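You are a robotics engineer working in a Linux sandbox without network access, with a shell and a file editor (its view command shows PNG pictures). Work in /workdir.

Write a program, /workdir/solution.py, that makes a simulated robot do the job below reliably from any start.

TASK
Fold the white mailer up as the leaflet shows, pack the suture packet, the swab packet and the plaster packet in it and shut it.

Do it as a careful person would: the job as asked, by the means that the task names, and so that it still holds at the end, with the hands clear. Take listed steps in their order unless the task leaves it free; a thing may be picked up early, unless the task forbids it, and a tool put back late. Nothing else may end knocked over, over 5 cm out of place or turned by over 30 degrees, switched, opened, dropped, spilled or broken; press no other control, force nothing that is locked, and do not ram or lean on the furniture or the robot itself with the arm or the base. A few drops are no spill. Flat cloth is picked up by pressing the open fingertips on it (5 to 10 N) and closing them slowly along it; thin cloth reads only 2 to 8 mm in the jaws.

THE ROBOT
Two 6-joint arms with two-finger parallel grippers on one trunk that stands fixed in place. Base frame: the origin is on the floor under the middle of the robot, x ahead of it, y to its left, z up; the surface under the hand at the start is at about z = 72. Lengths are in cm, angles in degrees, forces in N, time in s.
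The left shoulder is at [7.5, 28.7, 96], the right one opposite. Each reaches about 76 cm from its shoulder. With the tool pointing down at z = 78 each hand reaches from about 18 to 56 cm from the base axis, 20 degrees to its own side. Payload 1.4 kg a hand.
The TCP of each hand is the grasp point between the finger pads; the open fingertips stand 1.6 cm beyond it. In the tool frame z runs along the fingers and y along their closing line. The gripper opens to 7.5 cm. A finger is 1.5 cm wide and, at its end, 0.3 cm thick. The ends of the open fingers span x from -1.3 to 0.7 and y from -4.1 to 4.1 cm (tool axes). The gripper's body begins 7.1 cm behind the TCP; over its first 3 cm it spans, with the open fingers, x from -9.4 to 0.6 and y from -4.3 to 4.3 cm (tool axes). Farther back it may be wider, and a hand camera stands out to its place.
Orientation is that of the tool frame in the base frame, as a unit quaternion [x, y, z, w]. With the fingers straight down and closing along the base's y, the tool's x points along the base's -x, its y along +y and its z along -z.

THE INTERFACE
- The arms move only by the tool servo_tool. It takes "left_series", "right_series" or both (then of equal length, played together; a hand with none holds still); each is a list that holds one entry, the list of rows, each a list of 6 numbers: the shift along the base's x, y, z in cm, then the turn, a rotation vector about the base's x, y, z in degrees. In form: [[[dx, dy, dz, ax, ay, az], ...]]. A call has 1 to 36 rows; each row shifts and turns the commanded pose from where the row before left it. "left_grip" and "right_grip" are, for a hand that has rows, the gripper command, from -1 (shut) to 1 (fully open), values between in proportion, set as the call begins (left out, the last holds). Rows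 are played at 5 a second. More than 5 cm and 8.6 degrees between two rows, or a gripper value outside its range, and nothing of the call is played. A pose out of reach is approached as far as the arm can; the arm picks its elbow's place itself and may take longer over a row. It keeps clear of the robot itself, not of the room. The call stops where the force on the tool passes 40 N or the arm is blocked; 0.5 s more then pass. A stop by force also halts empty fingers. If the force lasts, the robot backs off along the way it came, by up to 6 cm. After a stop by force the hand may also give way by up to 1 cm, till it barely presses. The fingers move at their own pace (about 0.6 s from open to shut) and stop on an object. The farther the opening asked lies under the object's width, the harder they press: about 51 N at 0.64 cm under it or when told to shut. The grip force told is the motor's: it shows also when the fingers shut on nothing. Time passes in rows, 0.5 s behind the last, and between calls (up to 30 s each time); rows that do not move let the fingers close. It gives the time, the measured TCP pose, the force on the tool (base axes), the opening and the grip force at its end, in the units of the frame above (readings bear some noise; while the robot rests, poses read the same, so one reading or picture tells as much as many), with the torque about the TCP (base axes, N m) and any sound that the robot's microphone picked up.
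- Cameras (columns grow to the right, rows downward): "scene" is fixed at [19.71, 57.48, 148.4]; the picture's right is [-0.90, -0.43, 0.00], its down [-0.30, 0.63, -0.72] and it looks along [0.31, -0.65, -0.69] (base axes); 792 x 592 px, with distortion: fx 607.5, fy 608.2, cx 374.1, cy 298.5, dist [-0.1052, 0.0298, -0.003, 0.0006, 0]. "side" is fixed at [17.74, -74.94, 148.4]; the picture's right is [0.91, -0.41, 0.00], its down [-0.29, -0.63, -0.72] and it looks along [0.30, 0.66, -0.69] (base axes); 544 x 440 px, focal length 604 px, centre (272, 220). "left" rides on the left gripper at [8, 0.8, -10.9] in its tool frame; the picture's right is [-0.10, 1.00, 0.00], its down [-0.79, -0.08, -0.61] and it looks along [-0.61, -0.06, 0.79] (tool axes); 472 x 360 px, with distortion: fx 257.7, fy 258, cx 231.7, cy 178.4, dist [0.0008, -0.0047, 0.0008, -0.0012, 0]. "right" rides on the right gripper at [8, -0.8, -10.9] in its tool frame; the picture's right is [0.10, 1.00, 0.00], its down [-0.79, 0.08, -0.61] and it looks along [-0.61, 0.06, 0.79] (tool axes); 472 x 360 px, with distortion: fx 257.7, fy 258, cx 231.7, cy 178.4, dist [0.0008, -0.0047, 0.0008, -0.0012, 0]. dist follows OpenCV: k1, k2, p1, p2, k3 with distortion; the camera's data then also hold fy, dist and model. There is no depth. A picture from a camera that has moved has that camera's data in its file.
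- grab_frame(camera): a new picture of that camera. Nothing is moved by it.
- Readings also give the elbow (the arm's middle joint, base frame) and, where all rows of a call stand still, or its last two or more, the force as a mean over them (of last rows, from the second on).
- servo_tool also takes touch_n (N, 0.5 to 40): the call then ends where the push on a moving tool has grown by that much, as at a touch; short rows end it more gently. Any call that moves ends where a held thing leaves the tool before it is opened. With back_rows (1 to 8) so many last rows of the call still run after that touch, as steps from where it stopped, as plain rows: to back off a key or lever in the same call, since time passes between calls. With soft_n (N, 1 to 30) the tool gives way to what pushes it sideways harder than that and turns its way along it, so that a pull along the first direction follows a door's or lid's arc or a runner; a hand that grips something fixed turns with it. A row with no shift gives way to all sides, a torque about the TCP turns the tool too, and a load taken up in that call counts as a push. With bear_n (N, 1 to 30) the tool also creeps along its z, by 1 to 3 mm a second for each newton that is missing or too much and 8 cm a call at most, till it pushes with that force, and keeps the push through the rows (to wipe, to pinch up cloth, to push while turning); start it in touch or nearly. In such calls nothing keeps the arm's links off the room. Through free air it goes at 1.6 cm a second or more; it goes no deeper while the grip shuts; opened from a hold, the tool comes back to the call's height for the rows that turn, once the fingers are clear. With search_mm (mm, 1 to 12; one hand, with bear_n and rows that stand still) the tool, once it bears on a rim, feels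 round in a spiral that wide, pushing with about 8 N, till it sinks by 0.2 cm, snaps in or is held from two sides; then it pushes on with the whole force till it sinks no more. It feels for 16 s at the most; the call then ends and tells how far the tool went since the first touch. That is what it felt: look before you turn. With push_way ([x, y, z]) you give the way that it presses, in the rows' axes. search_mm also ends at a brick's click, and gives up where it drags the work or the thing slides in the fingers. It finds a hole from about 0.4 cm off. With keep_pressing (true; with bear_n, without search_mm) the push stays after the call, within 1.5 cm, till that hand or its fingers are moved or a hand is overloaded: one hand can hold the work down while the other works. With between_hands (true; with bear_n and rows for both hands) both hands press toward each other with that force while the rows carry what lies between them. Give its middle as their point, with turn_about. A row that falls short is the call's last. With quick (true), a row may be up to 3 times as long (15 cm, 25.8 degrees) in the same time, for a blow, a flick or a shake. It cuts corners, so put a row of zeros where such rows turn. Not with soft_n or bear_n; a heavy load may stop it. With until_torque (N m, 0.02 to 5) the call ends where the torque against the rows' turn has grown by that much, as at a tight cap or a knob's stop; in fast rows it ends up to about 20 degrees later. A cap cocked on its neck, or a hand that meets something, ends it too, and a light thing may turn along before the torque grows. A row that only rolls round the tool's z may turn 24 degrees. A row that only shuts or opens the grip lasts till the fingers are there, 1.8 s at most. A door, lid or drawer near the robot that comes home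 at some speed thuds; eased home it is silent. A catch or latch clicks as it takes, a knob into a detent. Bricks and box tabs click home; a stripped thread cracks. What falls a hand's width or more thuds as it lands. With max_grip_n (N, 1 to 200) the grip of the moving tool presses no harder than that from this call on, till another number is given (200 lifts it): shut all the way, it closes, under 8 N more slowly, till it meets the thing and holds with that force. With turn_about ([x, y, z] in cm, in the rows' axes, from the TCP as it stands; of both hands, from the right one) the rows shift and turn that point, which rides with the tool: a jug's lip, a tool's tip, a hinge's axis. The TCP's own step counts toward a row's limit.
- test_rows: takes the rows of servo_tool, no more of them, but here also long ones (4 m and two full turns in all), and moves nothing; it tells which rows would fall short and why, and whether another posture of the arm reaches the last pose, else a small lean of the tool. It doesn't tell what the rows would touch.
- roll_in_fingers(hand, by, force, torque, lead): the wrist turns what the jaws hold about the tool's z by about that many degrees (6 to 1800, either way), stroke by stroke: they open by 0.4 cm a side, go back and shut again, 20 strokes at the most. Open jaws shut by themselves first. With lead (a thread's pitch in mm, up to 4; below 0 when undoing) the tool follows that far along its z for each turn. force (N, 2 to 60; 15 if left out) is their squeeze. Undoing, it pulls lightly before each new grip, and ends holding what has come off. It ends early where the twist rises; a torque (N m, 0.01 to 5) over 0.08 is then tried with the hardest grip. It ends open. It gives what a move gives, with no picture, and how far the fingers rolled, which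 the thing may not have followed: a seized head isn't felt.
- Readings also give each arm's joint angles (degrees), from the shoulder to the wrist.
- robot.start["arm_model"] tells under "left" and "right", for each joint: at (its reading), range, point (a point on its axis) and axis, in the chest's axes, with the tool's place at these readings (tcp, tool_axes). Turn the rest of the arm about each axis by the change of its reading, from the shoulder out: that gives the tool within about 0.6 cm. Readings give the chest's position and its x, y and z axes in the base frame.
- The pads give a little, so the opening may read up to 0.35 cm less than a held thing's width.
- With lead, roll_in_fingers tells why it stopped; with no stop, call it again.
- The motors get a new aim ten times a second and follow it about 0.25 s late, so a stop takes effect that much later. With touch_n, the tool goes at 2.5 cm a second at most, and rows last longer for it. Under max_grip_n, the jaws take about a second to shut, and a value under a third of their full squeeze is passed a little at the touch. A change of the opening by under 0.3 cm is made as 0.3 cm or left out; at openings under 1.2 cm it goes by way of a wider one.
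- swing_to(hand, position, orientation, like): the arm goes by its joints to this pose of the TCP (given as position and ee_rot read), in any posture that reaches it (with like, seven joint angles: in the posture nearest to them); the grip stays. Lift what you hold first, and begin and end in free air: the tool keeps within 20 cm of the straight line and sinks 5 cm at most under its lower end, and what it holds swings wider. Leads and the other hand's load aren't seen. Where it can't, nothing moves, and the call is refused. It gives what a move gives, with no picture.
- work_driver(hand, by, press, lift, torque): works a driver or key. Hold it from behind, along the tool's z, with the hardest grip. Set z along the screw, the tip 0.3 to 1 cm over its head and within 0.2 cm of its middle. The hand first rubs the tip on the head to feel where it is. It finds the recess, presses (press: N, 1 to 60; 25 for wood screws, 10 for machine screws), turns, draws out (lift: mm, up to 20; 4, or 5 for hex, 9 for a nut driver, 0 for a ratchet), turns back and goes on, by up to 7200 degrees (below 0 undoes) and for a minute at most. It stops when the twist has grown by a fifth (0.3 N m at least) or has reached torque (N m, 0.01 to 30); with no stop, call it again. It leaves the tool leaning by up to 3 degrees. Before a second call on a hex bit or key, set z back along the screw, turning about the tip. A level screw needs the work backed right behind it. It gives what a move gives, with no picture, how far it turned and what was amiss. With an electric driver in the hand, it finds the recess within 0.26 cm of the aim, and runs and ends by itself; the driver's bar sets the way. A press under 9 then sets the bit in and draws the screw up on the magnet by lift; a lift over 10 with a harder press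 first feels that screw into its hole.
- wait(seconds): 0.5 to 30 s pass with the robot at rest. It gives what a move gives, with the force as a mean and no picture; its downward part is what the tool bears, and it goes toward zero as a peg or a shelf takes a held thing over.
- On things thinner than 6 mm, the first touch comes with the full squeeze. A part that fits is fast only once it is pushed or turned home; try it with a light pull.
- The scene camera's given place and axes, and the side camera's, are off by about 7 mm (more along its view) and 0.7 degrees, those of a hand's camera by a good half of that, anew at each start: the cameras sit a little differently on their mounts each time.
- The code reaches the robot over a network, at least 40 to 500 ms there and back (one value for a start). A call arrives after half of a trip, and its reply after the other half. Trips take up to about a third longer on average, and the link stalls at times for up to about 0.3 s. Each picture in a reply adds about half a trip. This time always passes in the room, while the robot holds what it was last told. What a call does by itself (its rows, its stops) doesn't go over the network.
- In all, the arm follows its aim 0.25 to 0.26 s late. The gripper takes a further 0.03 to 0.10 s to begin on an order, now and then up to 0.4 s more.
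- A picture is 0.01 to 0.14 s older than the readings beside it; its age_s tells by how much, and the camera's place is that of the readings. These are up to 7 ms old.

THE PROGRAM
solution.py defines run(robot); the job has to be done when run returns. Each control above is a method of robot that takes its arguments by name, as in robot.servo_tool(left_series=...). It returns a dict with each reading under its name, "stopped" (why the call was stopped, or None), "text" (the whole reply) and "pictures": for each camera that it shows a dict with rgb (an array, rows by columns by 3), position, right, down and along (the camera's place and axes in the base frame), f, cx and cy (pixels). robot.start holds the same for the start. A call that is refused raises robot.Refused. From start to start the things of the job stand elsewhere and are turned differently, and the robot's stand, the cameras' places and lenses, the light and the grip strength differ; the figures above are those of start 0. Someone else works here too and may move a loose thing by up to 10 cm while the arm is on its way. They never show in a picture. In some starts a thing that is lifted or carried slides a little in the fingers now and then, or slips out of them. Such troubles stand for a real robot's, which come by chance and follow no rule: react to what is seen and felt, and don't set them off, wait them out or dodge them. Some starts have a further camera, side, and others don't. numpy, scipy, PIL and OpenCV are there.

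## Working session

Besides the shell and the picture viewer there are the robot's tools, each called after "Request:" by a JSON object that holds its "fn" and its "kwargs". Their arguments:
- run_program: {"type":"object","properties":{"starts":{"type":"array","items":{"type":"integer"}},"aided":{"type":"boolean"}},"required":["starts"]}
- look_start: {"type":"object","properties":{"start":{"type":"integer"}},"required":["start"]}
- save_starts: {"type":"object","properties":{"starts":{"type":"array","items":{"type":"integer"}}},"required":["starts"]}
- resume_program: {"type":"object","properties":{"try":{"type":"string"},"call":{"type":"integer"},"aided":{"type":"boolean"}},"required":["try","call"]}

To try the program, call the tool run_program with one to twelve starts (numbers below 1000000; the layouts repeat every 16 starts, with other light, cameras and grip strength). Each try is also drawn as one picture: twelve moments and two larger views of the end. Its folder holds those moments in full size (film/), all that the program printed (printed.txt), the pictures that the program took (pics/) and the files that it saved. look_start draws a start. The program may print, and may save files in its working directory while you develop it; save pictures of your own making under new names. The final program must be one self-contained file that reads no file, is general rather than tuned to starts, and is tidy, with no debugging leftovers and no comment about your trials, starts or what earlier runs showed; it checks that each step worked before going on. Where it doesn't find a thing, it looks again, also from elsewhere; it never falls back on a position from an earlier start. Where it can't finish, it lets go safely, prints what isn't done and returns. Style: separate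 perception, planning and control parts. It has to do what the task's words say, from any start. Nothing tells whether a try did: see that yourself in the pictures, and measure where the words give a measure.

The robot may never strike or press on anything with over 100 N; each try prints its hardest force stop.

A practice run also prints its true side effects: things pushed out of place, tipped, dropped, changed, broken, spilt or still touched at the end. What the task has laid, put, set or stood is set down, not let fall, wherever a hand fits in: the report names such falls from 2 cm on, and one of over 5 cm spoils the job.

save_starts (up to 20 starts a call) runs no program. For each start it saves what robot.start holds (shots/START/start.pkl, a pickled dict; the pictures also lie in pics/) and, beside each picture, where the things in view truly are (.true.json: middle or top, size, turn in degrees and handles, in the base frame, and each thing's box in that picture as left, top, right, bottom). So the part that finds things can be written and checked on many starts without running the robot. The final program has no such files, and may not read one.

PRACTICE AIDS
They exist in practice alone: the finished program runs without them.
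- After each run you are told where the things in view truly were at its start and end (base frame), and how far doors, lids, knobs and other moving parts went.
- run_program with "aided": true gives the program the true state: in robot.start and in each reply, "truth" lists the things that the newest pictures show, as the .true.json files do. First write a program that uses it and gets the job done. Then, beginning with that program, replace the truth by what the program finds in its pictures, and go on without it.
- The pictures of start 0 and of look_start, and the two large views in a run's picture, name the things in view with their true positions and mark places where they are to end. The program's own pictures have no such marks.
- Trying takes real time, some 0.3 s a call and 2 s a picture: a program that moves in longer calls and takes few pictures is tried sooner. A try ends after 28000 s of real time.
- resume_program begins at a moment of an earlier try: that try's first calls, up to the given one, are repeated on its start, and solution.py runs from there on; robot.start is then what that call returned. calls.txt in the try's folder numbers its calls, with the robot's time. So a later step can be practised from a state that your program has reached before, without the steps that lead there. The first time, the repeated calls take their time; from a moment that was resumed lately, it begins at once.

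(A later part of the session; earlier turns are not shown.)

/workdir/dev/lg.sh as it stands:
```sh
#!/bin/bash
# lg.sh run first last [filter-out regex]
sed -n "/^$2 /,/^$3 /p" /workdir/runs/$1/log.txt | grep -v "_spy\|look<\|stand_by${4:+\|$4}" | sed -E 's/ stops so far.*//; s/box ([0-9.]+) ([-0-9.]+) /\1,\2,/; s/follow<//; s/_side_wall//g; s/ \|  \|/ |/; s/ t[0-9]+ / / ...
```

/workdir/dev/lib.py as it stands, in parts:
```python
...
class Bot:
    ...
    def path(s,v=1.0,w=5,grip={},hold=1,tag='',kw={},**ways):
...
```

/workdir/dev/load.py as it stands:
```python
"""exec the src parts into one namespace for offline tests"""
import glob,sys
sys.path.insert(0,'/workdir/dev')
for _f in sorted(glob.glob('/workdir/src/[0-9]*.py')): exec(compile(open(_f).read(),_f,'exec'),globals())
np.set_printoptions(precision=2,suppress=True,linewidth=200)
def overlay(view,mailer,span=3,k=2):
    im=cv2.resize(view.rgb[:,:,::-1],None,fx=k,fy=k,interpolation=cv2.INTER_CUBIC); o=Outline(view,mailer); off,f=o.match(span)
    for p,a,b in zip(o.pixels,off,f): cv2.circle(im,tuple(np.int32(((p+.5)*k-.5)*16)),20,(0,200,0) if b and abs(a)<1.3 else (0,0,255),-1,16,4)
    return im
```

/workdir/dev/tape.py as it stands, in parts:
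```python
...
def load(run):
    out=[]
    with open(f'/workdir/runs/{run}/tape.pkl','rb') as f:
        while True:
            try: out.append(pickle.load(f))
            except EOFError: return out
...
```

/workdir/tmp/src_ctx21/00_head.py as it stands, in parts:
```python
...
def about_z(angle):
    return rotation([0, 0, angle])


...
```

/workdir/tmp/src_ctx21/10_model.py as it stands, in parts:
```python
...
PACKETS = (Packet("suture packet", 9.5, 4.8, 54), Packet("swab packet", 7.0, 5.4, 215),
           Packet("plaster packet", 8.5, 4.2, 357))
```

View /workdir/runs/060_start126/film.png

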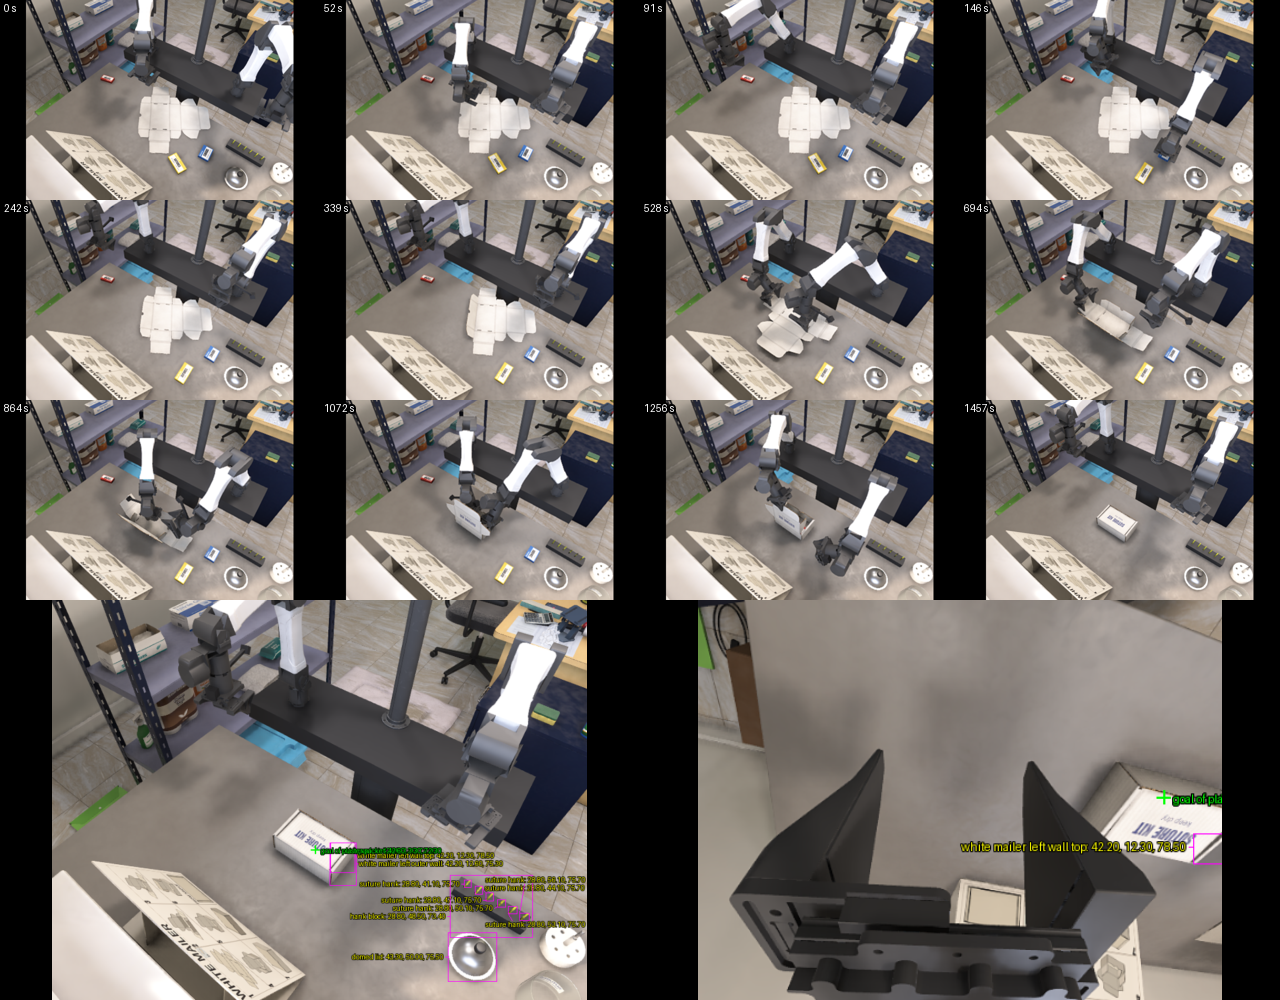

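```bash
cd /workdir; grep -n "MARK" runs/060_start126/log.txt | tail -9 | cut -c1-60; cat > tmp/pk3.py <<'E'
import sys,glob,re; sys.path.insert(0,'/workdir/dev')
import load,ck
from load import *
d='/workdir/runs/'+sys.argv[1]
for f in sorted(glob.glob(d+'/ck_*.pkl'),key=lambda f:int(re.findall(r'ck_(\d+)',f)[0]))[-9:]:
    job,T,_,_=ck.load(open(f,'rb'),vars(load),None)
    m=T['white mailer']; R=about_z(m['yaw']+90)
    print(f.split('_')[-1],*[f"{p.name[:3]}{np.round((np.array(T[p.name]['centre'])-[*m['centre'][:2],72])@R,1)}t{T[p.name].get('tilt',0):.0f}@{T[p.name]['n']}" for p in PACKETS])
E
python3 tmp/pk3.py 060_start126; python3 tmp/pk3.py 060_start124; python3 tmp/pk3.py 060_start115;  W=150 dev/lg.sh 060_start126 450 470
```

```text
407:357 MARK raising a side wall
461:408 MARK packing the suture packet
481:426 MARK packing the swab packet
501:444 MARK packing the plaster packet
523:464 MARK shutting the lid
524:464 MARK folding a wing in
544:482 MARK folding a wing in
564:500 MARK folding the tuck flap
617:550 MARK end
296.pkl sut[13.1 28.2  0.8]t0@296 swa[-3.4 34.3  0.8]t0@296 pla[ -9.2 -44.8   0.8]t0@296
357.pkl sut[12.9 28.1  0.8]t0@357 swa[-3.8 33.6  0.8]t0@357 pla[ -6.8 -45.7   0.8]t0@357
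408.pkl sut[12.8 28.1  0.8]t0@408 swa[-3.9 33.6  0.8]t0@408 pla[ -6.9 -45.7   0.8]t0@408
426.pkl sut[1.9 0.2 1.1]t0@426 swa[-3.9 33.6  0.8]t0@426 pla[ -6.9 -45.7   0.8]t0@426
444.pkl sut[2.  0.2 1.1]t0@444 swa[1.8 0.4 2.7]t0@444 pla[ -6.9 -45.7   0.8]t0@444
464.pkl sut[2.  0.2 1.1]t0@464 swa[1.8 0.4 2.7]t0@464 pla[1.2 0.  4.3]t0@464
482.pkl sut[1.9 0.2 1.1]t0@482 swa[ 1.8 -0.2  2.7]t0@482 pla[2.1 4.2 4.2]t8@482
500.pkl sut[2.  0.1 1.1]t0@500 swa[ 1.9 -0.3  2.7]t0@500 pla[2.2 4.5 3.5]t37@500
550.pkl sut[ 2.  -0.4  1.1]t0@550 swa[ 1.9 -1.4  2.7]t0@550 pla[2.9 4.1 3.2]t31@550
323.pkl sut[-3.7 33.6  0.8]t0@323 swa[12.4 28.1  0.8]t0@323 pla[  6.6 -42.    0.8]t0@323
366.pkl sut[-3.8 33.6  0.8]t0@366 swa[12.3 28.1  0.8]t0@366 pla[  6.5 -42.    0.8]t0@366
399.pkl sut[-3.8 33.6  0.8]t0@399 swa[12.3 28.1  0.8]t0@399 pla[  6.5 -42.    0.8]t0@399
417.pkl sut[2.  0.4 1.1]t0@417 swa[12.3 28.1  0.8]t0@417 pla[  6.5 -42.    0.8]t0@417
435.pkl sut[2.  0.3 1.1]t0@435 swa[1.4 0.3 2.7]t0@435 pla[  6.4 -42.1   0.8]t0@435
453.pkl sut[2.  0.3 1.1]t0@453 swa[1.5 0.4 2.7]t0@453 pla[0.9 0.1 4.3]t0@453
471.pkl sut[2.  0.4 1.1]t0@471 swa[1.5 0.3 2.7]t0@471 pla[0.9 0.1 4.3]t0@471
489.pkl sut[2.  0.3 1.1]t0@489 swa[1.5 0.3 2.7]t0@489 pla[1.  0.1 4.3]t0@489
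541.pkl sut[2.  0.3 1.1]t0@541 swa[ 1.4 -0.3  2.7]t0@541 pla[1.  2.3 4.3]t0@541
215.pkl sut[-3.2 37.   0.8]t0@215 swa[18.1 27.9  0.8]t0@215 pla[  0.7 -40.5   0.8]t0@215
292.pkl sut[-5.4 35.6  0.8]t0@292 swa[16.6 28.4  0.8]t0@292 pla[  5.2 -41.2   0.8]t0@292
339.pkl sut[-5.5 35.6  0.8]t0@339 swa[16.5 28.4  0.8]t0@339 pla[  5.1 -41.2   0.8]t0@339
357.pkl sut[2.1 0.5 1.1]t0@357 swa[16.5 28.4  0.8]t0@357 pla[  5.1 -41.2   0.8]t0@357
375.pkl sut[2.8 0.7 1.1]t0@375 swa[1.6 2.1 2.7]t0@375 pla[  3.1 -39.    0.8]t0@375
394.pkl sut[2.8 0.7 1.1]t0@394 swa[1.6 2.1 2.7]t0@394 pla[1.2 0.  4.3]t0@394
412.pkl sut[2.9 0.7 1.1]t0@412 swa[1.6 2.2 2.7]t0@412 pla[1.3 0.  4.3]t0@412
430.pkl sut[2.8 0.6 1.1]t0@430 swa[1.7 2.1 2.7]t0@430 pla[ 1.3 -0.1  4.3]t0@430
478.pkl sut[2.7 0.5 1.1]t0@478 swa[1.5 1.8 2.7]t0@478 pla[ 1.3 -0.3  4.3]t0@478
450 grip<take_packet 41.4,1.2,-3 | r [-6.9 45.6 1.2] F[1 3 -4] op4.1 g12
451 take_packet 41.4,1.2,-3 | r [-6.6 45.7 5.3] F[1 -1 3] op4.1 g12
452 pack 41.4,1.2,-3 | r [-6.7 45.7 10.3] F[1 -1 2] op4.1 g12
453 swing<put_in 41.4,1.2,-3 | r [-2.6 28.8 10.2] F[-3 0 1] op4.1 g12
454 swing<put_in 41.4,1.2,-3 | r [-2.2 27.1 10.4] F[-4 0 1] op4.1 g11
455 approach 41.4,1.2,-3 | r [-0.8 0.6 11.1] F[2 -4 0] op4.1 g11
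456 put_in 41.4,1.2,-3 | r [0.8 0.6 5.3] F[4 -2 0] op4.1 g12
457 grip<put_in 41.4,1.2,-3 | r [0.9 0.5 5.3] F[3 -2 -1] op5.0
458 put_in 41.4,1.2,-3 | r [-0.9 0.6 10.7] F[-2 0 2] op5.0
459 look_inside 41.4,1.2,-3 | r [-1.3 0.5 11.9] F[0 0 2] op5.5
461 look_inside 41.4,1.2,-3 | r [-2.7 16.1 13.9] F[-2 3 1] op5.5
464 SEEN 2v 0.4s 0.82/742 d 0.22 -0.02 0.7 
464 MARK shutting the lid
464 MARK folding a wing in
465 swing<hold_lid 41.4,1.2,-3 | r [6.1 14.9 20.4] F[5 -2 1] op5.0
466 approach 41.4,1.2,-3 | r [6.2 11.3 20.6] F[5 -3 1] op5.0
467 hold_lid 41.4,1.2,-3 | r [6.1 1.8 18.7] F[0 0 -2] op5.0
468 grip<hold_lid 41.5,1.2,-2 | r [5.9 1.9 18.2] F[1 -1 -2] op0.2 g52
469 hold_lid 41.5,1.2,-2 | r [5.9 1.9 18. ] F[-2 1 -11] op0.2 g52
470 swing<push_along 41.5,1.2,-2 | l [2.1 21.1 13.9] F[1 1 -1] op0.0
```

```bash
cd /workdir; W=170 dev/lg.sh 060_start116 168 177; W=170 dev/lg.sh 060_start117 78 87;  W=170 dev/lg.sh 060_start123 324 332; W=170 dev/lg.sh 060_start124 350 358; W=170 dev/lg.sh 060_start123 446 456
```

```text
168 SEEN 2v 0.7s 0.87/661 d -0.07 0.06 0.6 
168 MARK laying the mailer straight
169 swing<make_room_for 41.1,-15.1,-176 | l [7.7 -57.8 23.9] F[0 0 3] op7.5
170 swing<pinch_fold 41.1,-15.1,-176 | r [-7.4 5.4 8.2] F[-5 3 -1] op7.5
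171 approach 41.1,-15.1,-176 | r [-3.5 5.4 2.1] F[-2 1 -2] op7.5
172 pinch_fold 41.1,-15.1,-176 | r [-3.1 5.2 0. ] F[1 -2 -26] op7.5
173 pinch_fold 41.2,-15.1,-176 | front=70 | r [-3.4 5. 0.2] F[1 -2 -22] op4.0 g1
174 pinch_fold 41.2,-15.1,-176 | front=87 | r [-3.2 4.9 0.1] F[2 -2 -21] op3.0
175 pinch_fold 41.2,-15.1,-176 | front=102 | r [-3.1 4.9 0.2] F[3 -1 -20] op2.1
176 pinch_fold 41.0,-15.1,-176 | front=115 | r [-3.9 4.9 0.4] F[2 0 -12] op1.3 g2
177 pinch_fold 40.3,-15.2,-175 | r [-5.4 4.8 0.9] F[-2 1 -3] op0.6 STOP 3 force on the tool passed its limit at 40 N (the readings are from after the stop); the commanded
78 pinch_fold 41.8,8.1,23 | l [-4.2 5.9 9.5] F[0 -1 2] op7.5
82 SEEN 2v 0.5s 0.99/542 d -0.02 -0.04 0.3 
82 MARK laying the mailer straight
83 swing<make_room_for 41.8,8.1,23 | r [-31. 41.4 24.1] F[-3 -1 -1] op7.5
84 swing<pinch_fold 41.8,8.1,23 | l [-8.1 5.1 8.3] F[2 -4 0] op7.5
85 approach 41.8,8.1,23 | l [-4.5 5.5 1.8] F[0 1 -2] op7.5
86 pinch_fold 41.8,8.1,23 | l [-4.5 6.1 0.3] F[0 0 -27] op7.5
87 pinch_fold 41.8,8.1,23 | l [-4.7 5.8 0.3] F[1 -2 -1] op6.4 STOP 5 force on the tool passed its limit at 40 N (the readings are from after the stop); the commanded pose
324 press_ridge 42.1,-1.8,-0 | Lout=88 Ltop=96 Lin=36 | l [-1.2 9.2 4.1] F[0 0 -2] op2.7 STOP 5 arm was blocked (hand on something outside); the commanded pose is now the
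325 press_ridge 42.1,-1.8,-0 | r [-1.4 3.6 0.5] F[0 -2 -19] op0.0
326 press_ridge 42.1,-1.8,-0 | Ltop=98 Lin=43 | l [-2.1 9.1 3.2] F[2 -5 -24] op2.3 g12
327 press_ridge 42.1,-1.8,-0 | l [-1.3 9.4 3.6] F[2 -3 -8] op2.3 g5
328 press_ridge 42.1,-1.8,-0 | l [-2.2 9.5 2.3] F[-1 0 1] op3.2 g1
329 seat 42.1,-1.8,-0 | Lin=58 | l [-1.6 7.8 1.6] F[2 -3 -3] op3.2
330 stroke 42.2,-2.0,-0 | Ltop=70 Lin=108 | l [-1.8 8.8 1.6] F[1 -2 -1] op2.0 STOP 2 force on the tool passed its limit at 40 N (the readings are from after the stop); th
331 back_off 42.2,-2.0,-0 | l [-1.8 8.7 1.7] F[3 -2 -1] op4.5
332 back_off 42.2,-2.0,1 | l [-3.5 8.3 5. ] F[-2 2 2] op4.5
350 press_ridge 41.6,0.6,-4 | l [-1.5 9.6 4. ] F[4 -5 -11] op2.3 g13
351 press_ridge 41.6,0.6,-4 | Ltop=79 Lin=66 | l [-2. 9.8 2.7] F[1 0 2] op3.2
352 seat 41.6,0.6,-4 | Ltop=84 Lin=73 | l [-1.1 8.1 2.1] F[3 -3 -3] op3.2
353 stroke 41.6,0.6,-4 | Ltop=80 Lin=88 | l [-1.1 8.7 2.1] F[0 0 0] op2.0 STOP 2 held thing left the tool; the commanded pose is now the measured one
354 stroke 41.6,0.6,-4 | Ltop=77 Lin=92 | r [-1.6 3.4 0.5] F[2 -2 -18] op0.0
355 stroke 41.6,0.6,-4 | l [-1.1 8.7 2.1] F[-1 0 0] op1.9 g4
356 stroke 41.6,0.5,-4 | Ltop=69 Lin=108 | l [-1.2 9. 2. ] F[0 0 0] op1.2 g5 STOP 2 force on the tool passed its limit at 40 N (the readings are from after the stop); the
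357 back_off 41.6,0.5,-4 | l [-1.1 9.1 2.1] F[0 0 0] op3.7
358 back_off 41.6,0.5,-4 | l [-3. 9. 5.5] F[-3 1 2] op3.7
446 hold_lid 42.2,-2.1,1 | r [5.8 2.2 18.6] F[-1 0 -2] op5.0
447 grip<hold_lid 42.3,-2.1,1 | r [5.7 2.2 18.5] F[3 -3 -2] op0.2 g52
448 hold_lid 42.3,-2.1,1 | r [5.6 2.1 18.4] F[2 -3 -11] op0.2 g52
449 swing<push_along 42.3,-2.1,1 | l [2. 21. 14.] F[-1 0 -2] op0.0
450 push_along 42.3,-2.1,1 | lid=-1 Lwing=70 | l [2.2 10.2 11.8] F[-4 -2 1] op0.0
451 push_along 42.3,-2.1,1 T5 | lid=3 tuck=5 Lwing=172 | l [5.6 4.9 11.7] F[5 -3 -2] op0.0
452 push_along 42.3,-2.1,1 T5 | Lwing=93 | l [6.8 17.5 11.2] F[-4 0 2] op0.0
453 push_along 42.3,-2.0,1 T5 | l [1.7 20.8 14. ] F[-4 -1 1] op0.0
455 let_go_of_lid 42.3,-2.0,1 T5 | r [6.5 2.2 18.4] F[-2 -1 -5] op0.2 g52
456 grip<let_go_of_lid 42.3,-2.0,1 | lid=-1 tuck=1 | r [6.5 2.3 18.5] F[0 -1 0] op4.5 right hand out of reach, approached as far as the arm can:row 1 (row 1: the arm can'
```

```bash
cd /workdir; W=150 dev/lg.sh 060_start126 470 500 swing; for f in runs/060_*/log.txt; do echo -n "${f:14:3}: "; grep -E " T[0-9]+ " $f | sed -E 's/^([0-9]+) t[0-9]+ (follow<)?([a-z_<]+) .* (T[0-9]+) .*/\1:\3:\4/' | awk -F: '{t=substr($3,2)+0; if(t>m[$2]) {m[$2]=t; n[$2]=$1}} END{for(k in m) if(m[k]>3) printf "%s@%s=%s ",k,n[k],m[k]; print ""}'; done
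```

```text
471 push_along 41.5,1.2,-2 | tuck=2 Lwing=71 | l [2.3 10.1 11.4] F[-3 -2 2] op0.0
472 push_along 41.5,1.2,-2 T6 | lid=3 tuck=4 Lwing=172 | l [5.7 4.8 11.3] F[4 -1 -2] op0.0
473 push_along 41.5,1.2,-3 T6 | Lwing=93 | l [8.1 17.2 11.3] F[6 2 -1] op0.0
474 push_along 41.5,1.2,-3 T6 | l [1.8 21. 13.9] F[-4 -1 1] op0.0
476 let_go_of_lid 41.5,1.2,-3 T3 | lid=1 | r [6.4 1.9 18.1] F[-1 0 -2] op0.2 g52
477 grip<let_go_of_lid 41.5,1.2,-3 | tuck=1 | r [6.4 1.9 18.1] F[-1 0 -1] op4.5
478 let_go_of_lid 41.5,1.2,-3 | r [6.2 16.3 20.6] F[-5 0 -1] op4.5
482 SEEN 2v 0.7s 0.78/680 d 0.11 -0.10 0.8 
482 MARK folding a wing in
484 approach 41.5,1.2,-3 | l [5.5 11.3 20.4] F[6 0 2] op5.0
485 hold_lid 41.5,1.2,-3 | l [5.7 2.1 18.6] F[0 -1 -2] op5.0
486 grip<hold_lid 41.4,1.2,-2 | l [5.9 1.9 18.3] F[2 -1 -3] op0.2 g52
487 hold_lid 41.4,1.1,-2 | l [5.9 2.1 18.2] F[4 -2 -9] op0.2 g52
489 push_along 41.4,1.1,-2 | Rwing=68 | r [2.6 10.3 11.6] F[-4 -2 3] op0.0
490 push_along 41.6,1.1,-2 T7 | lid=5 tuck=4 Rwing=172 | r [5.5 5. 11.5] F[5 -3 -2] op0.0
491 push_along 41.6,1.1,-2 T6 | Rwing=94 | r [7.1 17.6 11.2] F[-4 0 2] op0.0
492 push_along 41.5,1.1,-2 T6 | lid=3 | r [1.9 20.9 13.8] F[-4 0 1] op0.0
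494 let_go_of_lid 41.5,1.1,-2 T5 | l [6.5 2. 18.3] F[1 -1 -3] op0.2 g52
495 grip<let_go_of_lid 41.5,1.1,-2 | lid=-1 tuck=1 | l [6.3 2.1 18.2] F[-2 1 -1] op4.4
496 let_go_of_lid 41.5,1.1,-2 | l [6.1 16.5 20.7] F[-5 0 -1] op4.4
113: swing<stand_by@452=6 push_along@192=6 let_go_of_lid@453=5 
114: swing<stand_by@415=6 push_along@412=7 let_go_of_lid@416=6 
115: swing<stand_by@405=7 approach@360=11 push_along@402=8 let_go_of_lid@406=6 
116: back_off@179=6 swing<stand_by@511=6 push_along@508=7 let_go_of_lid@512=6 
117: swing<stand_by@423=7 push_along@420=8 let_go_of_lid@424=6 
118: swing<stand_by@427=7 push_along@442=8 let_go_of_lid@428=6 
121: swing<stand_by@411=7 push_along@426=8 let_go_of_lid@412=5 
123: swing<stand_by@454=5 push_along@451=5 let_go_of_lid@455=5 
124: swing<stand_by@482=7 push_along@479=8 let_go_of_lid@465=4 
125: swing<stand_by@414=6 push_along@429=7 let_go_of_lid@415=6 
126: swing<stand_by@475=5 push_along@490=7 let_go_of_lid@494=5 
127: swing<stand_by@423=6 push_along@438=7 let_go_of_lid@424=5 
```

```bash
cd /workdir; sed -n '/^356 /,/^376 /p' runs/060_start115/log.txt | cut -c1-150; sed -n '/^470 /,/^476 /p' runs/060_start126/log.txt | cut -c1-200; grep -h "^4[0-9][0-9] .*push_along.*wing=9[0-9]" runs/060_*/log.txt | sed -E 's/.*\| ([lr] .*)op.*/\1/' | tr '\n' ';'
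```

```text
356 t0 look<survey box 41.3 1.3 -4 | 
357 t0 look<survey box 41.3 1.3 -4 | 
357 SEEN 2v 0.5s 0.82/730 d -0.06 -0.13 -0.0  
357 MARK packing the swab packet
358 t839 swing<look_from box 41.3 1.3 -4 |  | l [14.4 25.1  8.7] F[ 6 -1 -1] op7.5
359 t0 look<look_from box 41.3 1.3 -4 | 
360 t840 follow<approach box 41.5 1.4 -3 T11 | Lwing=-1 | l [16.8 26.7  5.9] F[ 4 -2 -5] op7.5
361 t842 follow<take_packet box 40.3 -1.5 3 |  | l [20.2 28.2  1.1] F[ 7  0 -4] op7.5
362 t845 grip<take_packet box 40.3 -1.5 3 |  | l [20.9 28.1  1. ] F[ 5  0 -3] op5.3 g10
363 t846 follow<take_packet box 40.3 -1.5 3 |  | l [19.9 28.3  3.6] F[-1  0  2] op5.3 g10
364 t848 follow<pack box 40.3 -1.5 3 |  | l [19.9 28.4  8.7] F[0 0 2] op5.3 g10
365 t853 swing<put_in box 40.3 -1.5 3 |  | l [ 1.1 29.5  9. ] F[-4  1  1] op5.3 g10
366 t856 follow<approach box 40.3 -1.5 3 |  | l [-0.2  3.1 10.3] F[ 3 -3  0] op5.3 g10
367 t859 follow<put_in box 40.8 -1.3 1 |  | l [1.4 2.8 3.5] F[ 4 -2 -1] op5.3 g10
368 t860 grip<put_in box 41.1 -1.2 -1 |  | l [1.1 2.6 3.6] F[ 3 -2 -2] op6.2
369 t863 follow<put_in box 41.1 -1.2 -1 |  | l [-0.9  3.  10.6] F[-2  0  1] op6.2
370 t864 follow<look_inside box 41.1 -1.2 -1 |  | l [-1.4  2.7 11.6] F[ 3 -4  1] op5.5
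371 t0 look<look_inside box 41.1 -1.2 -1 | 
372 t866 follow<look_inside box 41.1 -1.2 -1 |  | l [-2.2 18.6 13.6] F[-3  3  0] op5.5
373 t868 swing<stand_by box 41.1 -1.2 -1 |  | l [ 1.1 25.4 20.4] F[5 1 1] op7.5 | r [-1.1 20.5 20.9] F[-1  0 -1] op7.5
374 t0 look<survey box 41.1 -1.2 -1 | 
375 t0 look<survey box 41.1 -1.2 -1 | 
375 SEEN 2v 0.5s 0.80/638 d -0.09 0.01 0.1  
375 MARK packing the plaster packet
376 t875 swing<look_from box 41.1 -1.2 -1 |  | r [ 1.  37.1  9. ] F[ 1  1 -1] op7.5
470 t1237 swing<push_along box 41.5 1.2 -2 |  | l [ 2.1 21.1 13.9] F[ 1  1 -1] op0.0
471 t1244 follow<push_along box 41.5 1.2 -2 | tuck=2 Lwing=71 | l [ 2.3 10.1 11.4] F[-3 -2  2] op0.0
472 t1249 follow<push_along box 41.5 1.2 -2 T6 | lid=3 tuck=4 Lwing=172 | l [ 5.7  4.8 11.3] F[ 4 -1 -2] op0.0
473 t1256 follow<push_along box 41.5 1.2 -3 T6 | Lwing=93 | l [ 8.1 17.2 11.3] F[ 6  2 -1] op0.0
474 t1258 follow<push_along box 41.5 1.2 -3 T6 |  | l [ 1.8 21.  13.9] F[-4 -1  1] op0.0
475 t1263 swing<stand_by box 41.5 1.2 -3 T5 |  | l [-0.1 22.8 21.4] F[ 1 -1  2] op7.5
476 t1265 follow<let_go_of_lid box 41.5 1.2 -3 T3 | lid=1 | r [ 6.4  1.9 18.1] F[-1  0 -2] op0.2 g52
l [ 6.4 17.8 11.3] F[-5 -1  2] ;r [ 5.9 17.9 11.8] F[-3  0  1] ;l [ 8.1 17.1 11.5] F[ 7  1 -1] ;r [ 6.1 18.  11.9] F[-4  0  1] ;l [ 6.5 17.4 11.1] F[-5  0  2] ;r [ 5.7 18.2 12. ] F[-4  0  1] ;l [ 7.9 16.7 11.5] F[4 1 0] op0.0 st;r [ 5.9 18.5 11.9] F[-4  0  1] op0.0 st;l [ 7.1 17.4 11.1] F[-6  0  2] ;r [ 6.  18.1 12.1] F[-4  1  2] ;l [ 6.7 17.6 11.3] F[-4 -1  2] op0.0 st;r [ 5.9 18.2 11.6] F[-5  0  1] op0.0 st;l [ 6.8 17.5 11.2] F[-4  0  2] op0.0 st;r [ 7.7 17.  11.4] F[ 5  2 -1] op0.0 st;l [ 7.5 16.9 11.3] F[ 6  2 -1] op0.0 st;r [ 5.5 18.1 11.9] F[-4  0  2] op0.0 st;l [ 8.  17.  11.5] F[ 5  2 -1] ;r [ 5.8 18.3 11.9] F[-4 -1  1] ;l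 [ 8.1 17.2 11.3] F[ 6  2 -1] ;r [ 7.1 17.6 11.2] F[-4  0  2] ;l [ 8.  16.6 11.3] F[5 1 0] ;r [ 5.9 18.1 12. ] F[-3  0  1] ;
```

```bash
cd /workdir; cat dev/geo.py | head -80; grep -n "def hand_shapes" -A14 src/*; cat src/20_arm* | sed -n '/^class Arm/,$p' | grep -n "def \|\"\"\"" 
```

```text
from kin import *
import cv2
from scipy.spatial import ConvexHull
def boxv(x,y,z): return np.array([[a,b,c] for a in x for b in y for c in z],float)
def cyl(a,b,r,n=12):
    a=np.array(a,float);b=np.array(b,float);d=unit(b-a);u=unit(np.cross(d,[.3,.5,.8]));v=np.cross(d,u)
    ring=np.array([r*(u*np.cos(t)+v*np.sin(t)) for t in np.arange(n)*2*np.pi/n]); return np.vstack([a+ring,b+ring])
def finger(sg,op):
    lev=[(1.6,-.85,.25,.24),(0,-2.2,.3,.6),(-2.7,-4.5,.45,1.5),(-5.2,-9.2,.6,2.35),(-7.1,-9.4,.6,2.35)]
    out=[]
    for a,b in zip(lev[:-1],lev[1:]):
        out.append(np.vstack([boxv(l[1:3],[sg*op/2,sg*(op/2+l[3])],[l[0]]) for l in (a,b)]))
    return out
def hand_parts(side,op):
    cy=.8 if side=='left' else -.8
    P={}
    for sg,n in((1,'fa'),(-1,'fb')):
        for i,v in enumerate(finger(sg,op)): P[f'{n}{i}']=v
    P['plate']=boxv([-9.4,.6],[-4.3,4.3],[-7.1,-8.6])
    P['motor']=cyl([-4.4,0,-8.6],[-4.4,0,-19.2],2.9)
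    P['crank']=boxv([-9.2,-7],[-1.8,1.8],[-8.6,-12.3])
    P['bar']=boxv([-2,8.5],[cy-.6,cy+.6],[-11.5,-12.7])
    a=np.array([-.61,0,.79]);d=np.array([-.79,0,-.61])
    P['cam']=np.array([[8,cy,-10.9]+a*i+d*j+np.array([0,k,0]) for i in(0,-2.4) for j in(-1.3,1.3) for k in(-1.3,1.3)])
    return P
def arm_parts(kin,side,q,op):
    p,R,P,A=kin.chain(q); out={k:v@R.T+p for k,v in hand_parts(side,op).items()}
    y=A[3]; zt=np.cross(A[4],y); zt*=np.sign(zt@R[:,2]); x=np.cross(y,zt); x*=np.sign(x@(P[4]-P[3]))
    j5=P[3]+7.4*zt
    out['j5']=cyl(j5+x*3.2,j5+x*9.2,2.9)
    out['l4']=np.array([P[3]+x*i+y*j+zt*k for i,k in((0,-2),(7.5,1),(7.5,5),(0,2.5)) for j in(-3,3)])
    out['j4']=cyl(P[3]-3.3*y,P[3]+3.3*y,3.0)
    f=unit(P[3]-P[2]); n=np.cross(f,y); n*=np.sign(n[2]+1e-6) 
    ff=unit(24.5*f-6*n); nn=unit(6*f+24.5*n)
    out['fore']=cyl(P[2]+6*nn,P[3],3.0); out['elbow']=np.vstack([cyl(P[2]-4.5*y,P[2]+4.5*y,3.5),cyl(P[2]+6*nn+2*ff-4.5*y,P[2]+6*nn+2*ff+4.5*y,3)])
    out['upper']=cyl(P[1],P[2],3.0)
    return out
BEAM=boxv([-7,16],[-43,43],[79.5,87])
def draw(pic,parts,im=None,wire=False,M=None,c=None):
    "parts: list of (verts,colour)"
    im=pic['rgb'][:,:,::-1].copy() if im is None else im
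    c0=np.array(pic['position']) if c is None else c
    if wire:
        for v,col in parts:
            if ((v-c0)@np.array(pic['along'])).min()<1: continue
            cv2.polylines(im,[cv2.convexHull(np.int32(project(pic,v,M,c)*16))],True,col,1,16,4)
        return im
    H,W=im.shape[:2]; Z=np.zeros((H,W),np.float32); pic=dict(pic,dist=np.zeros(5))
    for v,col in parts:
        d=(v-c0)@np.array(pic['along'])
        if d.min()<1: continue
        px=project(pic,v); h=ConvexHull(v,qhull_options='QJ')
        for t,eq in zip(h.simplices,h.equations):
            if eq[:3]@c0+eq[3]<0: continue
            a=px[t]; x0,y0=np.maximum(np.floor(a.min(0)).astype(int),0); x1,y1=np.minimum(np.ceil(a.max(0)).astype(int)+1,[W,H])
            A=np.c_[a,np.ones(3)]
            if x1<=x0 or y1<=y0 or abs(np.linalg.det(A))<.5: continue
            m=np.zeros((y1-y0,x1-x0),np.uint8); cv2.fillConvexPoly(m,np.int32((a-[x0,y0])*16),1,8,4)
            k=np.linalg.solve(A,1/d[t]); z=np.clip(k[0]*np.arange(x0,x1)[None]+k[1]*np.arange(y0,y1)[:,None]+k[2],(1/d[t]).min(),(1/d[t]).max())
            m=(m>0)&(z>Z[y0:y1,x0:x1]); Z[y0:y1,x0:x1][m]=z[m]
            im[y0:y1,x0:x1][m]=np.array(col)*(.62+.38*eq[:3]@unit([-.35,.45,.82]))
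    return im
def vcam(pos,at,f=700,W=520,H=400):
    a=unit(np.array(at,float)-pos); r=unit(np.cross(a,[0,0,1])); return dict(position=np.array(pos,float),along=a,right=r,down=np.cross(a,r),f=f,cx=W/2,cy=H/2,rgb=np.full((H,W,3),90,np.uint8))
from scipy.optimize import nnls
def dist(a,b):
    c=a.mean(0); W=1e3
    A=np.zeros((5,len(a)+len(b))); A[:3,:len(a)]=(a-c).T; A[:3,len(a):]=-(b-c).T; A[3,:len(a)]=W; A[4,len(a):]=W
    x,_=nnls(A,np.array([0,0,0,W,W]),maxiter=500); return np.linalg.norm(A[:3]@x)
def nearest(PA,PB,cut=8):
    best=(cut,None,None)
    sa={k:(v.mean(0),np.linalg.norm(v-v.mean(0),axis=1).max()) for k,v in PA.items()}
    sb={k:(v.mean(0),np.linalg.norm(v-v.mean(0),axis=1).max()) for k,v in PB.items()}
    pairs=sorted((np.linalg.norm(sa[i][0]-sb[j][0])-sa[i][1]-sb[j][1],i,j) for i in PA for j in PB)
    for lb,i,j in pairs:
        if lb>=best[0]: break
        d=dist(PA[i],PB[j])
        if d<best[0]: best=(d,i,j)
    return best
# ---- mailer: flat polygons (u,v), parent, hinge point, hinge axis
src/20_arm.py:22:def hand_shapes(opening):
src/20_arm.py-23-    """Convex pieces of the fingers and the gripper's body, in the tool frame."""
src/20_arm.py-24-    pieces = [[(x, way * (opening / 2 + y), z) for z, *xs, thickness in pair for x in xs for y in (0, thickness)]
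src/20_arm.py-25-              for way in (1, -1) for pair in zip(FINGER, FINGER[1:])]
src/20_arm.py-26-    return np.array([*pieces, [(x, y, z) for x in (-9.4, 0.6) for y in (-4.3, 4.3) for z in (-7.1, -10)]])
src/20_arm.py-27-
src/20_arm.py-28-
src/20_arm.py-29-class Arm:
src/20_arm.py-30-    def __init__(self, start, side):
src/20_arm.py-31-        model = start["arm_model"][SIDE_NAME[side]]
src/20_arm.py-32-        chest, axes = np.array(start["chest position"]), np.array(start["chest axes"])
src/20_arm.py-33-        self.home = np.array(model["at"])[JOINTS]
src/20_arm.py-34-        self.limits = np.array(model["range"], float)[JOINTS].T
src/20_arm.py-35-        self.limits[0, 2] = 20      # the elbow stays short of where the arm is stretched
src/20_arm.py-36-        self.points = np.array(model["point"])[JOINTS] @ axes + chest
2:    def __init__(self, start, side):
14:    def chain(self, q):
15:        """TCP, tool axes, and a point and the direction of each joint's axis."""
24:    def pose(self, q):
27:    def solve(self, point, turn, q, at, limits):
28:        """Joint angles near q that bring the hand's point `at` to a pose; None if it is out of reach.
31:        """
49:    def torques(self, q, point, force):
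50:        """What each joint bears when a force acts on the hand at a point."""
54:    def weight_torques(self, q):
61:    def joint_errors(self, q, moving):
64:    def true_pose(self, q, moving):
65:        """Where the TCP truly is at these readings; `moving` tells each joint's last direction."""
70:    def readings_for(self, point, turn, q, at):
71:        """Readings near q at which the hand's point `at` truly has this pose, backlash aside."""
78:    def shortfall(self, goal, spare=1.2):
79:        """By how much the hand has to lean off a waypoint to get there with some reach to spare; inf if it can't."""
84:    def has_room_to_press(self, goal):
85:        """A hard push takes the command well beyond the hand, both outward and toward the trunk."""
89:    def reaches(self, *waypoints, slack=1):
92:    def near_trunk(self, q):
93:        """How far the hand is too near to the beam that carries the arms."""
98:    def clear_of_trunk(self, q):
103:    def true_camera(self, view):
104:        """Place and axes (rows) of the hand's camera when it took this view."""
110:    def calibrate(self, sightings):
111:        """Fits the arm's errors to (view, found camera place, found axes, covariance) of several views."""
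```

```bash
cd /workdir; cat dev/kinbot.py; sed -n '/def reaches/,/def has_room/p;/def clear_of_trunk/,/^$/p' src/20_arm*
```

```text
"""Kinematic stand-in: no physics, checks reach and guard distances, records the hands' hulls."""
import pickle
from load import *
import load,geo
class KinBot:
    class Refused(Exception): pass
    def __init__(s,n=10,check=True):
        s.st=pickle.load(open(f'/workdir/shots/{n}/start.pkl','rb')); s.arm={h:Arm(s.st,g) for h,g in(('left',1),('right',-1))}
        s.q={h:np.array(s.st[h+'_joint angles'])[JOINTS] for h in s.arm}; s.cmd={h:a.pose(s.q[h]) for h,a in s.arm.items()}; s.g=dict(left=7.5,right=7.5); s.hold=dict(left=0,right=0)
        s.t=0; s.n=0; s.check=check; s.trace=[]; s.guard={}; s.label=''; s.start=dict(s.st,**s.reply())
    def reply(s,**more):
        r=dict(stopped=None,t=s.t,**more)
        for h,a in s.arm.items():
            p,R=a.pose(s.q[h]); r.update({h+'_position':p,h+'_ee_rot':Rotation.from_matrix(R).as_quat(),h+'_joint angles':np.insert(s.q[h],2,0),h+'_opening':max(s.g[h],s.hold[h]),h+'_wrist_force':np.zeros(3),h+'_grasp_force':10})
        return r
    def servo_tool(s,max_grip_n=None,**a):
        s.n+=1; H=[h for h in s.arm if h+'_series' in a]; n=len(a[H[0]+'_series'][0]); more={}; s.t+=n/5+.8
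        for h in H:
            if h+'_grip' in a: s.g[h]=(a[h+'_grip']+1)*3.75
        for i in range(n):
            for h in H:
                r=np.array(a[h+'_series'][0][i]); s.cmd[h]=s.cmd[h][0]+r[:3],rotation(r[3:])@s.cmd[h][1]
                q=s.arm[h].solve(*s.cmd[h],s.q[h],np.zeros(3),s.arm[h].limits+[[-2],[2]])
                if q is None: more['out of reach']=1
                else: s.q[h]=q
            s.trace.append((s.n,s.label,dict(s.q),{h:max(s.g[h],s.hold[h]) for h in s.g}))
            if s.check and (i%3==0 or i==n-1):
                A={h:geo.arm_parts(geo.KIN[h],h,s.q[h],s.g[h]) for h in s.q}
                for w in [geo.nearest(A['left'],A['right'],3)]+[geo.nearest({h[0]+k:v for k,v in A[h].items() if k!='upper'},{'beam':geo.BEAM},3) for h in H]:
                    if w[1]: k=(s.label,w[1],w[2]); s.guard[k]=min(s.guard.get(k,9),round(w[0],1))
        return s.reply(**more)
    def wait(s,seconds): s.t+=seconds; return s.reply()
def ideal():
    for k in('SAG','FLEX','BACKLASH','COMPLIANCE'): getattr(load,k)[:]=0
    load.FRICTION_LAG[:]=1e-6; load.STIFFNESS[:]=1e9
def low_shapes(bot,z=2.6):
    "xy hulls of the parts of the hands under z"
    out=[]
    for n,label,q,g in bot.trace:
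        for h in q:
            p,R=bot.arm[h].pose(q[h])
            if p[2]>72+14: continue
            for k,v in geo.arm_parts(geo.KIN[h],h,q[h],g[h]).items():
                d=v[:,2]-72-z
                if d.min()<0:
                    a,b=v[d<0],v[d>=0]; pts=[a]
                    if len(b): t=((72+z-a[:,2])[:,None]/(b[None,:,2]-a[:,None,2]))[...,None]; pts.append((a[:,None]+t*(b[None]-a[:,None])).reshape(-1,3))
                    out.append((label,np.vstack(pts)))
    return out
    def reaches(self, *waypoints, slack=1):
        return all(self.shortfall(goal) < slack for goal in waypoints)

    def near_trunk(self, q):
        """How far the hand is too near to the beam that carries the arms."""
        tcp, tool = self.pose(q)
        x, _, z = (tcp + HAND_CORNERS @ tool.T).T
        return max(np.minimum(BEAM_CORNER[0] - x, BEAM_CORNER[1] - z).max() + 3, 0)

    def clear_of_trunk(self, q):
    def clear_of_trunk(self, q):
        tcp, tool = self.pose(q)
        tcp, tool = self.pose(q)
        found = self.solve(tcp + [self.near_trunk(q), 0, 0], tool, q, np.zeros(3), self.limits)
        found = self.solve(tcp + [self.near_trunk(q), 0, 0], tool, q, np.zeros(3), self.limits)
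        return q if found is None else found
        return q if found is None else found


    def true_camera(self, view):
        """Place and axes (rows) of the hand's camera when it took this view."""
        tcp, tool = view.read_pose
        true_tcp, true_tool = self.true_pose(view.joints, view.moving)
        offset = tool.T @ (view.read_position - tcp) + self.errors[6:9]
        return true_tcp + true_tool @ offset, view.read_axes @ tool @ (true_tool @ rotation(self.errors[9:12])).T

    def calibrate(self, sightings):
        """Fits the arm's errors to (view, found camera place, found axes, covariance) of several views."""
        for _ in range(4):
            normal, right = np.diag(CALIBRATION_SPREAD ** -2), -self.errors / CALIBRATION_SPREAD ** 2
            misfits = []
            for view, position, axes, covariance in sightings:
                expected, expected_axes = self.true_camera(view)
                misfit = np.r_[position - expected, rotvec_of(axes.T @ expected_axes)]
                _, tool, points, joint_axes = self.chain(view.joints)
                by_joints = np.vstack([np.radians(np.cross(joint_axes, expected - points).T), joint_axes.T])
                by_foot = np.eye(6)
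                by_foot[:3, 3:] = -np.radians(cross_matrix(expected - points[0]))
                jacobian = np.hstack([by_joints, np.kron(np.eye(2), tool), by_foot])
                weight = np.linalg.inv(covariance + 0.1 ** 2 * by_joints @ by_joints.T + 0.03 ** 2 * np.eye(6))
                misfits.append(np.sqrt(misfit @ weight @ misfit / 6))
                if self.errors.any():
                    weight = weight / (1 + (misfits[-1] / 3) ** 2)
                normal += jacobian.T @ weight @ jacobian
                right += jacobian.T @ weight @ misfit
            self.errors = self.errors + np.linalg.solve(normal, right)
        return np.array(misfits)
```

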